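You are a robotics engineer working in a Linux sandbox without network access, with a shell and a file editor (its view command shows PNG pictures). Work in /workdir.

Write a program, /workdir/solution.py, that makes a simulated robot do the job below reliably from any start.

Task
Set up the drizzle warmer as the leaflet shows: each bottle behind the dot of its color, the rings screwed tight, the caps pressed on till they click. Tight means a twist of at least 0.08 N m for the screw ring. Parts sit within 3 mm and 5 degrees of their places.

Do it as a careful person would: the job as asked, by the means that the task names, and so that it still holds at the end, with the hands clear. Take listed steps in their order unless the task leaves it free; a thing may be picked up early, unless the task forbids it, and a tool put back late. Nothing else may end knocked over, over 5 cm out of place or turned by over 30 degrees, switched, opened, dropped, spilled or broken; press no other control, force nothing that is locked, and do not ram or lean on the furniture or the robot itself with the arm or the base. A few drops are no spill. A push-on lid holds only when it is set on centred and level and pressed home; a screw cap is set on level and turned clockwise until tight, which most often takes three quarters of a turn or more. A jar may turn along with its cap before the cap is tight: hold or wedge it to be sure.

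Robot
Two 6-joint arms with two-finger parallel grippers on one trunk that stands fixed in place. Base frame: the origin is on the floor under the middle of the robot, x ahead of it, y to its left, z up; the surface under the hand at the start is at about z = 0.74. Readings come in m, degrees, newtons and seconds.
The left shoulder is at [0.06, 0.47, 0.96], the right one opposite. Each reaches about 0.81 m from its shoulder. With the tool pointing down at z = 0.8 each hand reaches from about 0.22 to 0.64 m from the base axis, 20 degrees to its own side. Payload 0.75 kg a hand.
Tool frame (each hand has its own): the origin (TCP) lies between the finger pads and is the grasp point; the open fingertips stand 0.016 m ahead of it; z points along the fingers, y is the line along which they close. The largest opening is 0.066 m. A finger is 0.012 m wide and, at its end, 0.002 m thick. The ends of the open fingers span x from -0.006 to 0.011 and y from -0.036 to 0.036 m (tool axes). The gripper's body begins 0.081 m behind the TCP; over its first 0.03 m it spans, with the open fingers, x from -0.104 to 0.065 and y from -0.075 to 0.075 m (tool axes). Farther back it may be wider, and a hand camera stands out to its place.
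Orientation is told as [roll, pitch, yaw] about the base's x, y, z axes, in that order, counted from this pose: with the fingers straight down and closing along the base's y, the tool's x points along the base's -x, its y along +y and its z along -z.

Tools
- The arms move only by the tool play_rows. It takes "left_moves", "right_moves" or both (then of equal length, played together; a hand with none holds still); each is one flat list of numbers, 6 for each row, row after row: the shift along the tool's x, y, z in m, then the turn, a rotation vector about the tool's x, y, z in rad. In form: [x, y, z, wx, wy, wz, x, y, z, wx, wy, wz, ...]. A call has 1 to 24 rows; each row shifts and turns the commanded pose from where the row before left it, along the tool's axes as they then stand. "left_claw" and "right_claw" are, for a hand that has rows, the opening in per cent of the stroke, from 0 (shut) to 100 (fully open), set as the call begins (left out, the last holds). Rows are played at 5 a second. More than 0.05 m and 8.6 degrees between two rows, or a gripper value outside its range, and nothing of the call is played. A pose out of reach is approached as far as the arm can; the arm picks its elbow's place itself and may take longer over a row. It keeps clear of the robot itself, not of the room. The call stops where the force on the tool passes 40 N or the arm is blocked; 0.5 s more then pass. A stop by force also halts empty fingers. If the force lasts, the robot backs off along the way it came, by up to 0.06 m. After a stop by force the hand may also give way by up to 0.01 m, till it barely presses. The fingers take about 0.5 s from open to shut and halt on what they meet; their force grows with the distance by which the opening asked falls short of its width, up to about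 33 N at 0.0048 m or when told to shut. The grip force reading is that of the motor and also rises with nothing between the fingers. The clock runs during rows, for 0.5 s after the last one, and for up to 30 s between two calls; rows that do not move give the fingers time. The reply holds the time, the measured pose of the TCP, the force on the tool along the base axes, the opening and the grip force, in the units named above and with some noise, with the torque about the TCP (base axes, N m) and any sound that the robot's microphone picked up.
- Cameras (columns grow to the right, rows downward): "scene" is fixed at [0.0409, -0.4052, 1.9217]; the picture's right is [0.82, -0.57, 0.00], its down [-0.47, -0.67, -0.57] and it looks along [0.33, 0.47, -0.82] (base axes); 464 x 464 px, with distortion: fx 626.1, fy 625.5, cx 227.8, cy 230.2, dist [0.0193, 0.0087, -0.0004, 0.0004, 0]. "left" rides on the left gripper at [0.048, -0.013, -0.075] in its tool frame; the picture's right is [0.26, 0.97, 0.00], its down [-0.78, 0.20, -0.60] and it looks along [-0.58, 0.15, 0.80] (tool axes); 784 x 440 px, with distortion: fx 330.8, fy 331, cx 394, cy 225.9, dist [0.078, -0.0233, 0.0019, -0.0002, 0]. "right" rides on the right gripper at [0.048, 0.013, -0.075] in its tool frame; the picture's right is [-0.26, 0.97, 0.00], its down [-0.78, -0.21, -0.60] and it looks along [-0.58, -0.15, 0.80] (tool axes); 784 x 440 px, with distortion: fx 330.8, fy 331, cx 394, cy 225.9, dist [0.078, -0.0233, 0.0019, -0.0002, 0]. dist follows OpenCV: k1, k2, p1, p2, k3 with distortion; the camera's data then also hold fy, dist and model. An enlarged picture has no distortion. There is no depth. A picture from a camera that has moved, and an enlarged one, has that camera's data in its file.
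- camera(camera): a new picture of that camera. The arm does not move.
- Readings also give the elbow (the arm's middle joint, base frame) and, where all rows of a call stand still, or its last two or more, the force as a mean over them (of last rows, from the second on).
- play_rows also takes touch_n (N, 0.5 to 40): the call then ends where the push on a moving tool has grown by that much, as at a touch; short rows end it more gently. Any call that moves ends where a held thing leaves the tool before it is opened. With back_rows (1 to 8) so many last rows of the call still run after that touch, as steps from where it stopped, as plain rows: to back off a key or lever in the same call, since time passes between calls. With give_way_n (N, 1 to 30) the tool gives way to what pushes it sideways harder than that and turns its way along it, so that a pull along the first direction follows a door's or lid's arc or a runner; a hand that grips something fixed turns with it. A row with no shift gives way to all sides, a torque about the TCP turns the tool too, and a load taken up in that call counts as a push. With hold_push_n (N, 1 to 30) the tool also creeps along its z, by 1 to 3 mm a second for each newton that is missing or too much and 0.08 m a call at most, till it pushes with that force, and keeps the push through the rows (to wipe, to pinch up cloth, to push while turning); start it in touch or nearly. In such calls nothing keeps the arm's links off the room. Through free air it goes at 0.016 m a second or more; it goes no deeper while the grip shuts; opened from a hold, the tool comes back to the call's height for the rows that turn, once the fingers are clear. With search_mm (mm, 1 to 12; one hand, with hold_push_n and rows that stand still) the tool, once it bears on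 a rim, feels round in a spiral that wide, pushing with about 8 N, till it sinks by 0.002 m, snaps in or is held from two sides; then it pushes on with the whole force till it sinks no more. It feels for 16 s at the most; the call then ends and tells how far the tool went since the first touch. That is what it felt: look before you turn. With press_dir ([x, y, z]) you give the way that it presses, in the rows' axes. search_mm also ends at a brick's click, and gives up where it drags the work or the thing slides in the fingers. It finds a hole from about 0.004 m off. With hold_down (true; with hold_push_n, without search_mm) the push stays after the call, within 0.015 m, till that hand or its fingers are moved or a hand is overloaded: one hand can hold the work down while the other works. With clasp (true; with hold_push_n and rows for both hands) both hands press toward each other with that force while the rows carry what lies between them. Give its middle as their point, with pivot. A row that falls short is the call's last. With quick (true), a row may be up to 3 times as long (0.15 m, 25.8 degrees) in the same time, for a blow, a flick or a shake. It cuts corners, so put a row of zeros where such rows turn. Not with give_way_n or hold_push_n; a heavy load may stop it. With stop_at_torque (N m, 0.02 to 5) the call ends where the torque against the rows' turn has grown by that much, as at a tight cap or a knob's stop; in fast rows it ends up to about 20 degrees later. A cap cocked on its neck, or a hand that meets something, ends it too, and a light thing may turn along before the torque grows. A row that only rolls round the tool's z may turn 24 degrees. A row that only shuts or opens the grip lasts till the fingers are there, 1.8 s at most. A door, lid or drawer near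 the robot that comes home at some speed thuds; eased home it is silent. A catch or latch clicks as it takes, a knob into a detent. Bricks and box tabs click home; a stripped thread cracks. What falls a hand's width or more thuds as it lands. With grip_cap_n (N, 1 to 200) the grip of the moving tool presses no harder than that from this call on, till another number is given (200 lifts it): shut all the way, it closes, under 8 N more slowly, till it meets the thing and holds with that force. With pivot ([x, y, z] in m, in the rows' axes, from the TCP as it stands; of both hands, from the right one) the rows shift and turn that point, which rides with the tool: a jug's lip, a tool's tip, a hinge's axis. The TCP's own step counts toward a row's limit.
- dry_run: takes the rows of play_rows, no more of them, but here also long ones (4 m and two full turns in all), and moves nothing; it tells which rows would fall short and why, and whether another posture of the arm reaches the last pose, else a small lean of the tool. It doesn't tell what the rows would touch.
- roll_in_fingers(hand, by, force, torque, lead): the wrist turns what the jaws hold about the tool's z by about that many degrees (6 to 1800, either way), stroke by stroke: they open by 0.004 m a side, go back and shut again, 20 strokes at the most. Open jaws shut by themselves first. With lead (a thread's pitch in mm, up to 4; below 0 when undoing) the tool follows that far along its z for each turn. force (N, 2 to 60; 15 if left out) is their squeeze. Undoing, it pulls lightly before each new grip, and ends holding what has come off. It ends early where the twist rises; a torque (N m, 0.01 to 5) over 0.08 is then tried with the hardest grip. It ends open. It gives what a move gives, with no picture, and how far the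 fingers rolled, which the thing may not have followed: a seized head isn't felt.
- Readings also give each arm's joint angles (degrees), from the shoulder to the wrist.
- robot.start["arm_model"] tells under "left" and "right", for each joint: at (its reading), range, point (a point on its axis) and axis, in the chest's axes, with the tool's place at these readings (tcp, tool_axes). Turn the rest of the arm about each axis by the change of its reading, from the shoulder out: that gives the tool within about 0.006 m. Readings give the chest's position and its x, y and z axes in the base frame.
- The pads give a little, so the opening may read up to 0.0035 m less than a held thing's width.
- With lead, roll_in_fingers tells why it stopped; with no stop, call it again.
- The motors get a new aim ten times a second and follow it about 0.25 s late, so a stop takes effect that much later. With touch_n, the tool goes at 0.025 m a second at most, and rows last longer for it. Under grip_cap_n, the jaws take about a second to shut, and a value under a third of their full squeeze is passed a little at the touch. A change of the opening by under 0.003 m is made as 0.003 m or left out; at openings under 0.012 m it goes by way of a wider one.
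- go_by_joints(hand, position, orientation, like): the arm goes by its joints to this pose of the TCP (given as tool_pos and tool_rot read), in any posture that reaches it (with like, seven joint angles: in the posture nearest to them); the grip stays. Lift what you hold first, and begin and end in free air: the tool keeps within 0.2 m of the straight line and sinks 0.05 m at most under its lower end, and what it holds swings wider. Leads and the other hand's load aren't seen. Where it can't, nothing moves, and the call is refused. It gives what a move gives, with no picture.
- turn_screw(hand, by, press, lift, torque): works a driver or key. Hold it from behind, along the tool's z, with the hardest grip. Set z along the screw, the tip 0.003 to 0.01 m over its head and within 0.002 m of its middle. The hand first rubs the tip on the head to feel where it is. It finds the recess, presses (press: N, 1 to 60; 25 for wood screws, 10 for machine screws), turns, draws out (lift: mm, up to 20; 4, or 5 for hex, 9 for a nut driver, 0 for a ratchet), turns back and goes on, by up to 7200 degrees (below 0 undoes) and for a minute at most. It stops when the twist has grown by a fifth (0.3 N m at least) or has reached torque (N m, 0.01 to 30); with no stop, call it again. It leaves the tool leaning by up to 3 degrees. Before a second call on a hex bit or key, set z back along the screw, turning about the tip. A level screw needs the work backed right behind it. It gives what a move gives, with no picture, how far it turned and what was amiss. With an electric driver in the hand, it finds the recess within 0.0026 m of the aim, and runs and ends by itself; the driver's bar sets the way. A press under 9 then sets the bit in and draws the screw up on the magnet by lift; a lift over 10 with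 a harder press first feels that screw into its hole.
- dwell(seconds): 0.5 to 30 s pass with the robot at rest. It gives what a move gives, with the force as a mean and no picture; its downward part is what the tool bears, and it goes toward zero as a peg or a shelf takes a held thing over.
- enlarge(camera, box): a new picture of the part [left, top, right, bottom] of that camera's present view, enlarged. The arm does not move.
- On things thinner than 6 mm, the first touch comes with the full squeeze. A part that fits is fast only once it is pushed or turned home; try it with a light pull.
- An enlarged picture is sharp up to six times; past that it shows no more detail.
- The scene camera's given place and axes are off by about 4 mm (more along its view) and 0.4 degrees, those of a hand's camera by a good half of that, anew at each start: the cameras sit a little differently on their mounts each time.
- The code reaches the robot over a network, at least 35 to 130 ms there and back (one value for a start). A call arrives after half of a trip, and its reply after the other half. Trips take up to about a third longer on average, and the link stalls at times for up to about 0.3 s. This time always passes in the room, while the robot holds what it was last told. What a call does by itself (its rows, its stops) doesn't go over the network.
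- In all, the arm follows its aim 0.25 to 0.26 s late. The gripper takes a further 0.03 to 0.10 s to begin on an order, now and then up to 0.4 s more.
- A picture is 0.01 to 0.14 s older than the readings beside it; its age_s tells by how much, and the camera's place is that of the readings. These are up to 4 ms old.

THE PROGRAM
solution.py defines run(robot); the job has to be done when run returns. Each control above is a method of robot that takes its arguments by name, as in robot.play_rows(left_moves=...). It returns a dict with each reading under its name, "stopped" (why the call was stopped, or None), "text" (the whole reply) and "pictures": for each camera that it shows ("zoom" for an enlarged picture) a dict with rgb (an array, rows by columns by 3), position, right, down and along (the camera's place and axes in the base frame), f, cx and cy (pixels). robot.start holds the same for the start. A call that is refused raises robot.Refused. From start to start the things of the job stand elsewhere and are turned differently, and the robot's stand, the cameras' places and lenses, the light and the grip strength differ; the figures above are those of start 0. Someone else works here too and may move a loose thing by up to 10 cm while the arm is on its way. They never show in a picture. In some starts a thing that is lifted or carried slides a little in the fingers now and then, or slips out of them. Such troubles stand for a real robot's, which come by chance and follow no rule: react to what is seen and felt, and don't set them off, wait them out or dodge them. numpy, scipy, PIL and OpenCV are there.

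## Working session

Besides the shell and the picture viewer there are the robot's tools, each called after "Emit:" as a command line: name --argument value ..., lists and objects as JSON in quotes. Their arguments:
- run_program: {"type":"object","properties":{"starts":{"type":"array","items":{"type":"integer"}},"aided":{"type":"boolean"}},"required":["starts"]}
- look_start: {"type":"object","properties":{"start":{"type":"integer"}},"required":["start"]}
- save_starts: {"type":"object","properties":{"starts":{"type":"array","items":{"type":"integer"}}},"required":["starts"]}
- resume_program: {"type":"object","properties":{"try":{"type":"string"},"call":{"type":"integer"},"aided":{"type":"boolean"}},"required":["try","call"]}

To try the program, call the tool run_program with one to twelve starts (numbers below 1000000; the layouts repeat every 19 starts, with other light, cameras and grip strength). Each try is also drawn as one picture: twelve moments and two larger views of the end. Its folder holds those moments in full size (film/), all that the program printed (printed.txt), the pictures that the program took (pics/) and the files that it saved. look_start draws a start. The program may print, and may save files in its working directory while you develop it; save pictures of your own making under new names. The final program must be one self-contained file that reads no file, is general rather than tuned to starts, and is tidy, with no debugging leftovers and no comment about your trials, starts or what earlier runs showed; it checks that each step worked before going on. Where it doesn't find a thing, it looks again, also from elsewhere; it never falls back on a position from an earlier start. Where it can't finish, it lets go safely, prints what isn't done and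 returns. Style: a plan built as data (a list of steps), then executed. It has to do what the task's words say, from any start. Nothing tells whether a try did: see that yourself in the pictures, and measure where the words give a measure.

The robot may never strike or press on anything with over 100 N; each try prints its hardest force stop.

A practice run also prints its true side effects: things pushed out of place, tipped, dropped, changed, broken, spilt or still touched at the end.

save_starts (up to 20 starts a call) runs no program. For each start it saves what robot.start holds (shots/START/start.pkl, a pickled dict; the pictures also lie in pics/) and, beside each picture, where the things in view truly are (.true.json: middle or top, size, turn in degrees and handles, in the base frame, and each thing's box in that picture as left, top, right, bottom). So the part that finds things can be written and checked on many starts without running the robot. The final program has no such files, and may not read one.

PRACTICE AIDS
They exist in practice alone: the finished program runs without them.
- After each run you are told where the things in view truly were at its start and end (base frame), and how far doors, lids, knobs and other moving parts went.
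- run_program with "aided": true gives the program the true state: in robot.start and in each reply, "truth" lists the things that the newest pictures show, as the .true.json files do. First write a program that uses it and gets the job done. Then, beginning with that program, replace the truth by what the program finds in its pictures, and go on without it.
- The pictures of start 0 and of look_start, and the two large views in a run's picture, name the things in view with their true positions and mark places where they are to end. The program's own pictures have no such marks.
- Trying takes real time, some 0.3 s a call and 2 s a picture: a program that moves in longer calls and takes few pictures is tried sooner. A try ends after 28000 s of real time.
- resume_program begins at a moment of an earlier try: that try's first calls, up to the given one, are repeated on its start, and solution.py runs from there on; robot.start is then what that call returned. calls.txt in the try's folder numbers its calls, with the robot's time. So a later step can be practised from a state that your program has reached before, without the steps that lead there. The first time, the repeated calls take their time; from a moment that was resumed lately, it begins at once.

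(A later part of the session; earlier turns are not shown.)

Emit:
run_program --starts '[21,34,31,36,20,22,23,25,28,29,35,32]' --aided true

```text
start 21: the program ran to its end; ended at 2580 s after 2031 calls; force stops 2, the hardest at 40 N; side effects: none; picture: runs/055_start21/film.png
truly, at the start (base frame, m): drizzle warmer middle [0.611, 0.174, 0.765], turned -103.0 degrees; warmer liner middle [0.474, 0.207, 0.763], turned -93.0 degrees; warmer cover middle [0.361, 0.216, 0.746], turned -84.0 degrees; pink candy bottle middle [0.512, 0.404, 0.795], turned -82.0 degrees; piping nozzle middle [0.544, -0.175, 0.756], turned 97.0 degrees; white candy bottle middle [0.416, 0.409, 0.795], turned -77.0 degrees; piping nozzle middle [0.329, -0.038, 0.756], turned 142.0 degrees; chocolate bottle middle [0.457, 0.471, 0.795], turned -85.0 degrees; piping nozzle middle [0.443, 0.052, 0.756], turned -176.0 degrees; blue candy bottle middle [0.337, 0.392, 0.795], turned -88.0 degrees; piping nozzle middle [0.652, -0.077, 0.756], turned -81.0 degrees; candy thermometer middle [0.43, 0.535, 0.749], turned -72.0 degrees; screw ring middle [0.357, 0.022, 0.747], turned -79.0 degrees; tip cap middle [0.486, -0.209, 0.749], turned -74.0 degrees; screw ring middle [0.414, -0.035, 0.747], turned -79.0 degrees; tip cap middle [0.448, -0.17, 0.749], turned -90.0 degrees
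truly, at the end (base frame, m): drizzle warmer middle [0.61, 0.174, 0.765], turned -103.0 degrees; warmer liner middle [0.624, 0.171, 0.779], turned -103.0 degrees; warmer cover middle [0.624, 0.172, 0.8], turned -103.0 degrees; pink candy bottle middle [0.643, 0.253, 0.815], turned -103.0 degrees; piping nozzle middle [0.618, 0.145, 0.878], turned 167.0 degrees; white candy bottle middle [0.63, 0.198, 0.815], turned -102.0 degrees; piping nozzle middle [0.63, 0.199, 0.878], turned 168.0 degrees; chocolate bottle middle [0.617, 0.144, 0.815], turned -103.0 degrees; piping nozzle middle [0.643, 0.253, 0.878], turned -162.0 degrees; blue candy bottle middle [0.605, 0.089, 0.815], turned -15.0 degrees; piping nozzle middle [0.605, 0.089, 0.878], turned 47.0 degrees; candy thermometer middle [0.594, 0.038, 0.796], turned 100.0 degrees; screw ring middle [0.643, 0.253, 0.86], turned -62.0 degrees; tip cap middle [0.63, 0.199, 0.896], turned -35.0 degrees; screw ring middle [0.63, 0.198, 0.86], turned -63.0 degrees; tip cap middle [0.643, 0.253, 0.896], turned -36.0 degrees
The warmer is set up.

start 34: the program ran to its end; ended at 1161 s after 982 calls; force stops 0; side effects: none; picture: runs/055_start34/film.png
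truly, at the start (base frame, m): drizzle warmer middle [0.62, 0.199, 0.765], turned -80.0 degrees; warmer liner middle [0.477, 0.127, 0.763], turned -80.0 degrees; warmer cover middle [0.386, 0.117, 0.746], turned -90.0 degrees; pink candy bottle middle [0.494, 0.369, 0.795], turned -79.0 degrees; piping nozzle middle [0.572, -0.194, 0.756], turned 138.0 degrees; white candy bottle middle [0.342, 0.339, 0.795], turned -23.0 degrees; piping nozzle middle [0.586, -0.04, 0.756], turned -52.0 degrees; chocolate bottle middle [0.494, 0.519, 0.795], turned -119.0 degrees; piping nozzle middle [0.394, -0.032, 0.756], turned 96.0 degrees; blue candy bottle middle [0.36, 0.478, 0.795], turned -52.0 degrees; piping nozzle middle [0.363, -0.21, 0.756], turned 8.0 degrees; candy thermometer middle [0.688, 0.469, 0.749], turned 65.0 degrees; screw ring middle [0.371, -0.1, 0.747], turned -68.0 degrees; tip cap middle [0.456, -0.112, 0.749], turned -89.0 degrees; screw ring middle [0.455, -0.059, 0.747], turned -97.0 degrees; tip cap middle [0.498, -0.208, 0.749], turned -101.0 degrees
truly, at the end (base frame, m): drizzle warmer middle [0.62, 0.199, 0.765], turned -80.0 degrees; warmer liner middle [0.634, 0.2, 0.779], turned -80.0 degrees; warmer cover middle [0.635, 0.2, 0.8], turned -80.0 degrees; pink candy bottle middle [0.62, 0.283, 0.815], turned -81.0 degrees; piping nozzle middle [0.64, 0.173, 0.878], turned -170.0 degrees; white candy bottle middle [0.63, 0.228, 0.815], turned 10.0 degrees; piping nozzle middle [0.738, 0.242, 0.748], turned -52.0 degrees; chocolate bottle middle [0.639, 0.173, 0.815], turned -171.0 degrees; piping nozzle middle [0.62, 0.283, 0.878], turned 134.0 degrees; blue candy bottle middle [0.649, 0.117, 0.815], turned -173.0 degrees; piping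 nozzle middle [0.629, 0.228, 0.878], turned 10.0 degrees; candy thermometer middle [0.688, 0.469, 0.749], turned 65.0 degrees; screw ring middle [0.371, -0.1, 0.747], turned -68.0 degrees; tip cap middle [0.456, -0.112, 0.749], turned -89.0 degrees; screw ring middle [0.455, -0.059, 0.747], turned -97.0 degrees; tip cap middle [0.498, -0.208, 0.749], turned -101.0 degrees
Not done: nozzle onto bottle 4; ring screwed tight on bottle 1; ring screwed tight on bottle 2; ring screwed tight on bottle 3; ring screwed tight on

start 31: the program ran to its end; ended at 2038 s after 1705 calls; force stops 0; side effects: none; picture: runs/055_start31/film.png
truly, at the start (base frame, m): drizzle warmer middle [0.506, 0.176, 0.765], turned -85.0 degrees; warmer liner middle [0.384, 0.228, 0.763], turned -88.0 degrees; warmer cover middle [0.274, 0.233, 0.746], turned -101.0 degrees; pink candy bottle middle [0.405, 0.393, 0.795], turned -97.0 degrees; piping nozzle middle [0.273, -0.017, 0.756], turned 143.0 degrees; white candy bottle middle [0.331, 0.41, 0.795], turned -64.0 degrees; piping nozzle middle [0.331, -0.187, 0.756], turned 177.0 degrees; chocolate bottle middle [0.45, 0.503, 0.795], turned -112.0 degrees; piping nozzle middle [0.386, -0.177, 0.756], turned -88.0 degrees; blue candy bottle middle [0.389, 0.484, 0.795], turned 82.0 degrees; piping nozzle middle [0.512, -0.032, 0.756], turned 88.0 degrees; candy thermometer middle [0.564, 0.515, 0.749], turned 83.0 degrees; screw ring middle [0.269, -0.106, 0.747], turned -97.0 degrees; tip cap middle [0.315, -0.125, 0.749], turned -59.0 degrees; screw ring middle [0.395, 0.017, 0.747], turned -61.0 degrees; tip cap middle [0.357, -0.092, 0.747], turned 63.0 degrees
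truly, at the end (base frame, m): drizzle warmer middle [0.505, 0.177, 0.765], turned -85.0 degrees; warmer liner middle [0.519, 0.178, 0.779], turned -85.0 degrees; warmer cover middle [0.52, 0.177, 0.8], turned -85.0 degrees; pink candy bottle middle [0.512, 0.261, 0.815], turned -85.0 degrees; piping nozzle middle [0.512, 0.262, 0.878], turned 148.0 degrees; white candy bottle middle [0.517, 0.206, 0.815], turned -85.0 degrees; piping nozzle middle [0.518, 0.206, 0.878], turned -104.0 degrees; chocolate bottle middle [0.522, 0.15, 0.815], turned -175.0 degrees; piping nozzle middle [0.522, 0.15, 0.878], turned -21.0 degrees; blue candy bottle middle [0.526, 0.094, 0.815], turned 7.0 degrees; piping nozzle middle [0.526, 0.094, 0.878], turned 127.0 degrees; candy thermometer middle [0.532, 0.043, 0.796], turned 125.0 degrees; screw ring middle [0.522, 0.15, 0.86], turned -99.0 degrees; tip cap middle [0.512, 0.262, 0.896], turned -15.0 degrees; screw ring middle [0.512, 0.261, 0.86], turned -61.0 degrees; tip cap middle [0.518, 0.206, 0.896], turned -116.0 degrees
The warmer is set up.

start 36: the program ran to its end; ended at 283 s after 242 calls; force stops 0; side effects: none; picture: runs/055_start36/film.png
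truly, at the start (base frame, m): drizzle warmer middle [0.483, 0.211, 0.765], turned -90.0 degrees; warmer liner middle [0.358, 0.18, 0.763], turned -90.0 degrees; warmer cover middle [0.26, 0.203, 0.746], turned 94.0 degrees; pink candy bottle middle [0.384, 0.387, 0.795], turned 141.0 degrees; piping nozzle middle [0.268, 0.041, 0.756], turned -5.0 degrees; piping nozzle middle [0.344, -0.034, 0.756], turned 88.0 degrees; chocolate bottle middle [0.427, 0.49, 0.795], turned -88.0 degrees; piping nozzle middle [0.45, -0.006, 0.756], turned -141.0 degrees; blue candy bottle middle [0.257, 0.482, 0.795], turned -93.0 degrees; piping nozzle middle [0.296, -0.031, 0.756], turned 3.0 degrees; candy thermometer middle [0.473, 0.562, 0.749], turned -60.0 degrees; screw ring middle [0.258, -0.086, 0.747], turned -123.0 degrees; tip cap middle [0.244, -0.155, 0.747], turned -177.0 degrees; screw ring middle [0.352, -0.104, 0.747], turned -80.0 degrees; tip cap middle [0.317, -0.158, 0.747], turned 175.0 degrees; screw ring middle [0.514, -0.026, 0.747], turned -103.0 degrees
truly, at the end (base frame, m): drizzle warmer middle [0.482, 0.212, 0.765], turned -91.0 degrees; warmer liner middle [0.496, 0.211, 0.779], turned -91.0 degrees; warmer cover middle [0.496, 0.211, 0.8], turned 89.0 degrees; pink candy bottle middle [0.381, 0.388, 0.795], turned 141.0 degrees; piping nozzle middle [0.268, 0.041, 0.756], turned -5.0 degrees; white candy bottle middle [0.272, 0.394, 0.795], turned -75.0 degrees; piping nozzle middle [0.344, -0.034, 0.756], turned 88.0 degrees; chocolate bottle middle [0.427, 0.49, 0.795], turned -88.0 degrees; piping nozzle middle [0.45, -0.006, 0.756], turned -141.0 degrees; blue candy bottle middle [0.257, 0.482, 0.795], turned -93.0 degrees; piping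 nozzle middle [0.296, -0.031, 0.756], turned 3.0 degrees; candy thermometer middle [0.473, 0.562, 0.749], turned -60.0 degrees; screw ring middle [0.258, -0.086, 0.747], turned -123.0 degrees; tip cap middle [0.244, -0.155, 0.747], turned -177.0 degrees; screw ring middle [0.352, -0.104, 0.747], turned -80.0 degrees; tip cap middle [0.317, -0.158, 0.747], turned 175.0 degrees
Not done: bottle behind dot 1; bottle behind dot 2; bottle behind dot 3; bottle behind dot 4; nozzle onto bottle 1; nozzle onto bottle 2; nozzle onto

start 20: the program ran to its end; ended at 1874 s after 1529 calls; force stops 0; side effects: none; picture: runs/055_start20/film.png
truly, at the start (base frame, m): drizzle warmer middle [0.51, 0.149, 0.765], turned -88.0 degrees; warmer liner middle [0.372, 0.159, 0.763], turned -96.0 degrees; warmer cover middle [0.271, 0.209, 0.746], turned -96.0 degrees; pink candy bottle middle [0.472, 0.351, 0.795], turned -108.0 degrees; piping nozzle middle [0.468, -0.203, 0.756], turned 176.0 degrees; white candy bottle middle [0.34, 0.375, 0.795], turned -75.0 degrees; piping nozzle middle [0.383, -0.192, 0.756], turned 160.0 degrees; chocolate bottle middle [0.422, 0.469, 0.795], turned -71.0 degrees; piping nozzle middle [0.231, -0.075, 0.756], turned -128.0 degrees; blue candy bottle middle [0.246, 0.475, 0.795], turned -81.0 degrees; piping nozzle middle [0.392, -0.02, 0.756], turned -103.0 degrees; candy thermometer middle [0.396, 0.54, 0.749], turned -129.0 degrees; screw ring middle [0.3, -0.038, 0.747], turned -67.0 degrees; tip cap middle [0.35, -0.051, 0.749], turned -113.0 degrees; screw ring middle [0.272, 0.026, 0.747], turned 178.0 degrees; tip cap middle [0.382, -0.086, 0.749], turned -82.0 degrees
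truly, at the end (base frame, m): drizzle warmer middle [0.509, 0.15, 0.765], turned -88.0 degrees; warmer liner middle [0.523, 0.149, 0.779], turned -88.0 degrees; warmer cover middle [0.523, 0.15, 0.8], turned -89.0 degrees; pink candy bottle middle [0.521, 0.233, 0.815], turned -88.0 degrees; piping nozzle middle [0.525, 0.067, 0.878], turned -116.0 degrees; white candy bottle middle [0.522, 0.177, 0.815], turned -88.0 degrees; piping nozzle middle [0.524, 0.121, 0.878], turned -173.0 degrees; chocolate bottle middle [0.524, 0.121, 0.815], turned -88.0 degrees; piping nozzle middle [0.522, 0.177, 0.878], turned 21.0 degrees; blue candy bottle middle [0.525, 0.066, 0.815], turned -175.0 degrees; piping nozzle middle [0.521, 0.233, 0.878], turned -82.0 degrees; candy thermometer middle [0.528, 0.014, 0.796], turned 121.0 degrees; screw ring middle [0.522, 0.177, 0.86], turned -70.0 degrees; tip cap middle [0.521, 0.233, 0.896], turned -94.0 degrees; screw ring middle [0.521, 0.233, 0.86], turned 149.0 degrees; tip cap middle [0.522, 0.177, 0.896], turned -50.0 degrees
The warmer is set up.

start 22: the program ran to its end; ended at 1850 s after 1524 calls; force stops 0; side effects: none; picture: runs/055_start22/film.png
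truly, at the start (base frame, m): drizzle warmer middle [0.504, 0.161, 0.765], turned -87.0 degrees; warmer liner middle [0.34, 0.18, 0.763], turned -90.0 degrees; warmer cover middle [0.258, 0.206, 0.746], turned -89.0 degrees; pink candy bottle middle [0.363, 0.337, 0.795], turned -97.0 degrees; piping nozzle middle [0.623, -0.107, 0.756], turned -135.0 degrees; white candy bottle middle [0.369, 0.402, 0.795], turned -102.0 degrees; piping nozzle middle [0.556, -0.162, 0.756], turned 92.0 degrees; chocolate bottle middle [0.265, 0.396, 0.795], turned -123.0 degrees; piping nozzle middle [0.263, -0.194, 0.756], turned 126.0 degrees; blue candy bottle middle [0.288, 0.514, 0.795], turned -74.0 degrees; piping nozzle middle [0.308, 0.019, 0.756], turned -26.0 degrees; candy thermometer middle [0.498, 0.51, 0.749], turned 142.0 degrees; screw ring middle [0.266, -0.106, 0.747], turned -88.0 degrees; tip cap middle [0.36, -0.108, 0.749], turned -81.0 degrees; screw ring middle [0.315, -0.045, 0.747], turned -79.0 degrees; tip cap middle [0.461, -0.049, 0.749], turned -82.0 degrees
truly, at the end (base frame, m): drizzle warmer middle [0.503, 0.161, 0.765], turned -87.0 degrees; warmer liner middle [0.518, 0.161, 0.779], turned -87.0 degrees; warmer cover middle [0.518, 0.161, 0.8], turned 93.0 degrees; pink candy bottle middle [0.514, 0.245, 0.815], turned -87.0 degrees; piping nozzle middle [0.522, 0.076, 0.878], turned -62.0 degrees; white candy bottle middle [0.517, 0.189, 0.815], turned -87.0 degrees; piping nozzle middle [0.518, 0.133, 0.878], turned 145.0 degrees; chocolate bottle middle [0.518, 0.133, 0.815], turned -178.0 degrees; piping nozzle middle [0.516, 0.189, 0.878], turned -144.0 degrees; blue candy bottle middle [0.522, 0.077, 0.815], turned -88.0 degrees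; piping nozzle middle [0.514, 0.245, 0.878], turned 19.0 degrees; candy thermometer middle [0.524, 0.028, 0.796], turned 124.0 degrees; screw ring middle [0.522, 0.077, 0.86], turned -19.0 degrees; tip cap middle [0.514, 0.245, 0.896], turned -48.0 degrees; screw ring middle [0.514, 0.245, 0.86], turned -69.0 degrees; tip cap middle [0.516, 0.189, 0.896], turned -95.0 degrees
The warmer is set up.

start 23: the program ran to its end; ended at 1585 s after 1355 calls; force stops 0; side effects: none; picture: runs/055_start23/film.png
truly, at the start (base frame, m): drizzle warmer middle [0.513, 0.25, 0.765], turned -78.0 degrees; warmer liner middle [0.362, 0.186, 0.763], turned 96.0 degrees; warmer cover middle [0.279, 0.254, 0.746], turned -89.0 degrees; pink candy bottle middle [0.384, 0.441, 0.795], turned -68.0 degrees; piping nozzle middle [0.494, 0.019, 0.756], turned 176.0 degrees; white candy bottle middle [0.32, 0.439, 0.795], turned -69.0 degrees; piping nozzle middle [0.588, -0.019, 0.756], turned 173.0 degrees; chocolate bottle middle [0.46, 0.575, 0.795], turned -88.0 degrees; piping nozzle middle [0.316, 0.037, 0.756], turned -47.0 degrees; blue candy bottle middle [0.407, 0.516, 0.795], turned -87.0 degrees; piping nozzle middle [0.238, 0.038, 0.756], turned 89.0 degrees; candy thermometer middle [0.53, 0.552, 0.749], turned 168.0 degrees; screw ring middle [0.258, -0.054, 0.747], turned -83.0 degrees; tip cap middle [0.297, -0.115, 0.749], turned -54.0 degrees; screw ring middle [0.338, -0.047, 0.747], turned 27.0 degrees; tip cap middle [0.366, 0.038, 0.747], turned 119.0 degrees
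truly, at the end (base frame, m): drizzle warmer middle [0.511, 0.251, 0.765], turned -78.0 degrees; warmer liner middle [0.525, 0.254, 0.779], turned 101.0 degrees; warmer cover middle [0.525, 0.253, 0.8], turned -79.0 degrees; pink candy bottle middle [0.508, 0.336, 0.815], turned -78.0 degrees; piping nozzle middle [0.531, 0.226, 0.878], turned -160.0 degrees; white candy bottle middle [0.52, 0.281, 0.815], turned -78.0 degrees; piping nozzle middle [0.54, 0.169, 0.878], turned -168.0 degrees; chocolate bottle middle [0.531, 0.226, 0.815], turned -168.0 degrees; piping nozzle middle [0.509, 0.335, 0.878], turned -1.0 degrees; blue candy bottle middle [0.541, 0.17, 0.815], turned -167.0 degrees; piping nozzle middle [0.519, 0.281, 0.878], turned -116.0 degrees; candy thermometer middle [0.553, 0.121, 0.796], turned 109.0 degrees; screw ring middle [0.52, 0.281, 0.86], turned 43.0 degrees; tip cap middle [0.519, 0.281, 0.896], turned -11.0 degrees; screw ring middle [0.508, 0.336, 0.86], turned 42.0 degrees; tip cap middle [0.54, 0.169, 0.896], turned -147.0 degrees
The warmer is set up.

start 25: the program ran to its end; ended at 1668 s after 1363 calls; force stops 0; side effects: none; picture: runs/055_start25/film.png
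truly, at the start (base frame, m): drizzle warmer middle [0.521, 0.226, 0.765], turned -93.0 degrees; warmer liner middle [0.415, 0.23, 0.763], turned -90.0 degrees; warmer cover middle [0.319, 0.217, 0.746], turned -92.0 degrees; pink candy bottle middle [0.337, 0.404, 0.795], turned -102.0 degrees; piping nozzle middle [0.449, 0.026, 0.756], turned 151.0 degrees; white candy bottle middle [0.336, 0.462, 0.795], turned 14.0 degrees; piping nozzle middle [0.461, -0.154, 0.756], turned 93.0 degrees; chocolate bottle middle [0.428, 0.475, 0.795], turned -98.0 degrees; piping nozzle middle [0.364, -0.151, 0.756], turned -75.0 degrees; blue candy bottle middle [0.397, 0.595, 0.795], turned -112.0 degrees; piping nozzle middle [0.637, 0.192, 0.756], turned -171.0 degrees; candy thermometer middle [0.555, 0.583, 0.749], turned 98.0 degrees; screw ring middle [0.326, 0.053, 0.747], turned -78.0 degrees; tip cap middle [0.354, -0.081, 0.749], turned -89.0 degrees; screw ring middle [0.388, 0.042, 0.747], turned -95.0 degrees; tip cap middle [0.38, -0.041, 0.749], turned -93.0 degrees
truly, at the end (base frame, m): drizzle warmer middle [0.519, 0.227, 0.765], turned -93.0 degrees; warmer liner middle [0.532, 0.226, 0.779], turned -93.0 degrees; warmer cover middle [0.533, 0.226, 0.8], turned -93.0 degrees; pink candy bottle middle [0.537, 0.311, 0.815], turned -93.0 degrees; piping nozzle middle [0.534, 0.255, 0.878], turned -169.0 degrees; white candy bottle middle [0.534, 0.255, 0.815], turned -3.0 degrees; piping nozzle middle [0.529, 0.142, 0.878], turned 140.0 degrees; chocolate bottle middle [0.531, 0.199, 0.815], turned -92.0 degrees; piping nozzle middle [0.531, 0.2, 0.878], turned -47.0 degrees; blue candy bottle middle [0.529, 0.142, 0.815], turned 177.0 degrees;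 piping nozzle middle [0.537, 0.311, 0.878], turned -2.0 degrees; candy thermometer middle [0.527, 0.093, 0.796], turned 103.0 degrees; screw ring middle [0.537, 0.311, 0.86], turned -52.0 degrees; tip cap middle [0.534, 0.255, 0.896], turned -53.0 degrees; screw ring middle [0.534, 0.255, 0.86], turned -102.0 degrees; tip cap middle [0.537, 0.311, 0.896], turned -46.0 degrees
The warmer is set up.

start 28: the program ran to its end; ended at 2135 s after 1671 calls; force stops 0; side effects: none; picture: runs/055_start28/film.png
truly, at the start (base frame, m): drizzle warmer middle [0.484, 0.18, 0.765], turned -90.0 degrees; warmer liner middle [0.367, 0.212, 0.763], turned -86.0 degrees; warmer cover middle [0.268, 0.123, 0.746], turned -82.0 degrees; pink candy bottle middle [0.377, 0.392, 0.795], turned -57.0 degrees; piping nozzle middle [0.41, -0.013, 0.756], turned -67.0 degrees; white candy bottle middle [0.272, 0.381, 0.795], turned -73.0 degrees; piping nozzle middle [0.563, -0.152, 0.756], turned -102.0 degrees; chocolate bottle middle [0.464, 0.508, 0.795], turned -90.0 degrees; piping nozzle middle [0.235, -0.112, 0.756], turned -177.0 degrees; blue candy bottle middle [0.334, 0.499, 0.795], turned -56.0 degrees; piping nozzle middle [0.234, -0.186, 0.756], turned 100.0 degrees; candy thermometer middle [0.579, 0.326, 0.749], turned 132.0 degrees; screw ring middle [0.287, -0.039, 0.747], turned -18.0 degrees; tip cap middle [0.334, -0.034, 0.749], turned -117.0 degrees; screw ring middle [0.346, -0.083, 0.747], turned -95.0 degrees; tip cap middle [0.378, -0.206, 0.749], turned -86.0 degrees
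truly, at the end (base frame, m): drizzle warmer middle [0.483, 0.18, 0.765], turned -90.0 degrees; warmer liner middle [0.497, 0.179, 0.779], turned -90.0 degrees; warmer cover middle [0.498, 0.179, 0.8], turned -90.0 degrees; pink candy bottle middle [0.498, 0.263, 0.815], turned -90.0 degrees; white candy bottle middle [0.497, 0.207, 0.815], turned -90.0 degrees; piping nozzle middle [0.497, 0.095, 0.878], turned -58.0 degrees; chocolate bottle middle [0.497, 0.151, 0.815], turned -90.0 degrees; piping nozzle middle [0.498, 0.152, 0.878], turned 118.0 degrees; blue candy bottle middle [0.497, 0.095, 0.815], turned -90.0 degrees; piping nozzle middle [0.497, 0.208, 0.878], turned 26.0 degrees; candy thermometer middle [0.497, 0.044, 0.796], turned 128.0 degrees; screw ring middle [0.497, 0.207, 0.86], turned -46.0 degrees; screw ring middle [0.497, 0.151, 0.86], turned -103.0 degrees; tip cap middle [0.498, 0.152, 0.896], turned -70.0 degrees; screw ring middle [0.497, 0.095, 0.86], turned -98.0 degrees; screw ring middle [0.498, 0.263, 0.86], turned -139.0 degrees
The warmer is set up.

start 29: the program ran to its end; ended at 1553 s after 1316 calls; force stops 0; side effects: none; picture: runs/055_start29/film.png
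truly, at the start (base frame, m): drizzle warmer middle [0.506, 0.204, 0.765], turned -97.0 degrees; warmer liner middle [0.385, 0.156, 0.763], turned -91.0 degrees; warmer cover middle [0.272, 0.163, 0.746], turned -96.0 degrees; pink candy bottle middle [0.394, 0.387, 0.795], turned -83.0 degrees; piping nozzle middle [0.543, 0.015, 0.756], turned -164.0 degrees; white candy bottle middle [0.385, 0.326, 0.795], turned -104.0 degrees; piping nozzle middle [0.464, -0.212, 0.756], turned -166.0 degrees; chocolate bottle middle [0.476, 0.496, 0.795], turned -85.0 degrees; piping nozzle middle [0.331, -0.027, 0.756], turned 95.0 degrees; blue candy bottle middle [0.322, 0.479, 0.795], turned 30.0 degrees; piping nozzle middle [0.395, -0.033, 0.756], turned 66.0 degrees; candy thermometer middle [0.295, 0.345, 0.749], turned 170.0 degrees; screw ring middle [0.261, -0.107, 0.747], turned -89.0 degrees; tip cap middle [0.397, -0.222, 0.749], turned -99.0 degrees; screw ring middle [0.337, -0.095, 0.747], turned -96.0 degrees; tip cap middle [0.414, -0.106, 0.749], turned -102.0 degrees
truly, at the end (base frame, m): drizzle warmer middle [0.506, 0.205, 0.765], turned -97.0 degrees; warmer liner middle [0.519, 0.203, 0.779], turned -97.0 degrees; warmer cover middle [0.52, 0.202, 0.8], turned -98.0 degrees; pink candy bottle middle [0.53, 0.286, 0.815], turned -98.0 degrees; piping nozzle middle [0.508, 0.118, 0.878], turned -109.0 degrees; white candy bottle middle [0.523, 0.23, 0.815], turned -97.0 degrees; piping nozzle middle [0.516, 0.174, 0.878], turned -157.0 degrees; chocolate bottle middle [0.516, 0.174, 0.815], turned -97.0 degrees; piping nozzle middle [0.53, 0.285, 0.878], turned 135.0 degrees; blue candy bottle middle [0.508, 0.118, 0.815], turned -7.0 degrees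; piping nozzle middle [0.523, 0.23, 0.878], turned 87.0 degrees; candy thermometer middle [0.503, 0.068, 0.796], turned 105.0 degrees; screw ring middle [0.516, 0.174, 0.86], turned -102.0 degrees; tip cap middle [0.53, 0.285, 0.896], turned -68.0 degrees; screw ring middle [0.53, 0.286, 0.86], turned -76.0 degrees; tip cap middle [0.516, 0.174, 0.896], turned -86.0 degrees
The warmer is set up.

start 35: the program ran to its end; ended at 1867 s after 1542 calls; force stops 0; side effects: none; picture: runs/055_start35/film.png
truly, at the start (base frame, m): drizzle warmer middle [0.483, 0.28, 0.765], turned -90.0 degrees; warmer liner middle [0.369, 0.257, 0.763], turned -93.0 degrees; warmer cover middle [0.277, 0.242, 0.746], turned 95.0 degrees; pink candy bottle middle [0.357, 0.491, 0.795], turned -105.0 degrees; piping nozzle middle [0.57, 0.069, 0.756], turned 22.0 degrees; white candy bottle middle [0.256, 0.434, 0.795], turned -66.0 degrees; piping nozzle middle [0.58, 0.262, 0.756], turned -151.0 degrees; chocolate bottle middle [0.424, 0.604, 0.795], turned -87.0 degrees; piping nozzle middle [0.286, -0.089, 0.756], turned 142.0 degrees; blue candy bottle middle [0.35, 0.603, 0.795], turned -113.0 degrees; piping nozzle middle [0.617, -0.027, 0.756], turned -96.0 degrees; candy thermometer middle [0.354, 0.436, 0.749], turned 92.0 degrees; screw ring middle [0.278, 0.02, 0.747], turned -97.0 degrees; tip cap middle [0.396, -0.113, 0.749], turned -110.0 degrees; screw ring middle [0.426, 0.063, 0.747], turned -81.0 degrees; tip cap middle [0.448, -0.089, 0.747], turned -123.0 degrees
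truly, at the end (base frame, m): drizzle warmer middle [0.483, 0.28, 0.765], turned -90.0 degrees; warmer liner middle [0.497, 0.28, 0.779], turned -90.0 degrees; warmer cover middle [0.497, 0.281, 0.8], turned 89.0 degrees; pink candy bottle middle [0.498, 0.364, 0.815], turned -90.0 degrees; piping nozzle middle [0.497, 0.251, 0.878], turned 30.0 degrees; white candy bottle middle [0.497, 0.308, 0.815], turned -91.0 degrees; piping nozzle middle [0.498, 0.364, 0.878], turned 5.0 degrees; chocolate bottle middle [0.497, 0.252, 0.815], turned -90.0 degrees; piping nozzle middle [0.497, 0.308, 0.878], turned -152.0 degrees; blue candy bottle middle [0.495, 0.197, 0.815], turned 179.0 degrees; piping nozzle middle [0.496, 0.197, 0.878], turned -91.0 degrees; candy thermometer middle [0.496, 0.146, 0.796], turned 98.0 degrees; screw ring middle [0.498, 0.364, 0.86], turned -80.0 degrees; tip cap middle [0.498, 0.364, 0.896], turned -74.0 degrees; screw ring middle [0.497, 0.308, 0.86], turned -69.0 degrees; tip cap middle [0.496, 0.197, 0.896], turned -100.0 degrees
The warmer is set up.

start 32: the program ran to its end; ended at 690 s after 587 calls; force stops 0; side effects: none; picture: runs/055_start32/film.png
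truly, at the start (base frame, m): drizzle warmer middle [0.569, 0.2, 0.765], turned -92.0 degrees; warmer liner middle [0.465, 0.18, 0.763], turned -90.0 degrees; warmer cover middle [0.384, 0.17, 0.746], turned -92.0 degrees; pink candy bottle middle [0.462, 0.403, 0.795], turned 103.0 degrees; piping nozzle middle [0.391, -0.042, 0.756], turned 44.0 degrees; white candy bottle middle [0.415, 0.343, 0.795], turned -92.0 degrees; piping nozzle middle [0.469, -0.205, 0.756], turned 65.0 degrees; chocolate bottle middle [0.578, 0.501, 0.795], turned -114.0 degrees; piping nozzle middle [0.372, -0.213, 0.756], turned -7.0 degrees; blue candy bottle middle [0.349, 0.392, 0.795], turned -53.0 degrees; piping nozzle middle [0.686, 0.148, 0.756], turned -72.0 degrees; candy thermometer middle [0.676, 0.449, 0.749], turned 91.0 degrees; screw ring middle [0.508, 0.011, 0.747], turned -79.0 degrees; tip cap middle [0.468, -0.112, 0.749], turned -125.0 degrees; screw ring middle [0.411, -0.1, 0.747], turned -85.0 degrees; tip cap middle [0.449, -0.145, 0.749], turned -97.0 degrees
truly, at the end (base frame, m): drizzle warmer middle [0.568, 0.201, 0.765], turned -92.0 degrees; warmer liner middle [0.582, 0.2, 0.779], turned -92.0 degrees; warmer cover middle [0.583, 0.2, 0.8], turned 88.0 degrees; pink candy bottle middle [0.585, 0.284, 0.815], turned 88.0 degrees; piping nozzle middle [0.585, 0.284, 0.878], turned 88.0 degrees; white candy bottle middle [0.583, 0.228, 0.815], turned -92.0 degrees; piping nozzle middle [0.584, 0.228, 0.878], turned 118.0 degrees; chocolate bottle middle [0.581, 0.172, 0.815], turned 178.0 degrees; piping nozzle middle [0.581, 0.172, 0.878], turned -2.0 degrees; blue candy bottle middle [0.578, 0.116, 0.815], turned -91.0 degrees; piping nozzle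 middle [0.686, 0.148, 0.756], turned -72.0 degrees; candy thermometer middle [0.676, 0.449, 0.749], turned 91.0 degrees; screw ring middle [0.508, 0.011, 0.747], turned -79.0 degrees; tip cap middle [0.468, -0.112, 0.749], turned -125.0 degrees; screw ring middle [0.411, -0.1, 0.747], turned -85.0 degrees; tip cap middle [0.449, -0.145, 0.749], turned -97.0 degrees
Not done: nozzle onto bottle 4; ring screwed tight on bottle 1; ring screwed tight on bottle 2; ring screwed tight on bottle 3; ring screwed tight on
```

```bash
cd /workdir && ls && cat exp/sum.sh && bash exp/sum.sh 055 | head -80
```

```text
__pycache__
build.sh
exp
pics
runs
shots
solution.py
src
start0
tmp
#!/bin/bash
# sum.sh RUN : setbacks and oddities per start
for d in $(ls -d /workdir/runs/$1_start* | sort -V); do f=$d/log.txt; [ -f $f ] || f=$d/printed.txt
echo "# ${d##*/}: $(grep -v '^ \|^==\|^Not done' $f | cut -c1-110 | sed 's/^[a-z0-9 -]*: //' | uniq -c | sed 's/^ *1 //; s/^ *//' | tr '\n' ';' | cut -c1-${2:-600})"; done
# 055_start20: bottle 2 does not go into its hole;The warmer is set up.;calls 1529 clock 1873.8 real 2561;
# 055_start21: 2 the left arm has met something: stopped (left hand): the force on the tool passed its lim;the liner cannot be made out between the fingers;The warmer is set up.;calls 2031 clock 2579.8 real 4149;
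# 055_start22: the ring is not where it was;The warmer is set up.;calls 1524 clock 1850.2 real 2758;
# 055_start23: The warmer is set up.;calls 1355 clock 1585.5 real 2434;
# 055_start25: The warmer is set up.;calls 1363 clock 1668.2 real 2302;
# 055_start28: 2 a thermometer is nowhere to be seen;The warmer is set up.;calls 1671 clock 2135.4 real 3053;
# 055_start29: The warmer is set up.;calls 1316 clock 1553.0 real 2431;
# 055_start31: the cap is not where it was;the thermometer does not go into its hole;The warmer is set up.;calls 1705 clock 2038.2 real 3101;
# 055_start32: 6 no way is open to bring a nozzle to its place;calls 587 clock 690.2 real 869;
# 055_start34: the nozzle slipped out of the fingers;5 no way is open to bring a nozzle to its place;calls 982 clock 1161.3 real 1381;
# 055_start35: a cap is nowhere to be seen;The warmer is set up.;calls 1542 clock 1867.0 real 2679;
# 055_start36: the bottle slipped out of the fingers;3 no way is open to bring a bottle to its place;2 the left arm finds no free way;no camera can be brought near enough;3 the left arm finds no free way;no camera can be brought near enough;3 the left arm finds no free way;no camera can be brought near enough;3 the left arm finds no free way;no camera can be brought near enough;3 the left arm finds no free way;no camera can be brought near enough;the left arm finds no free way;calls 242 clock 283.4 real 320;
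```

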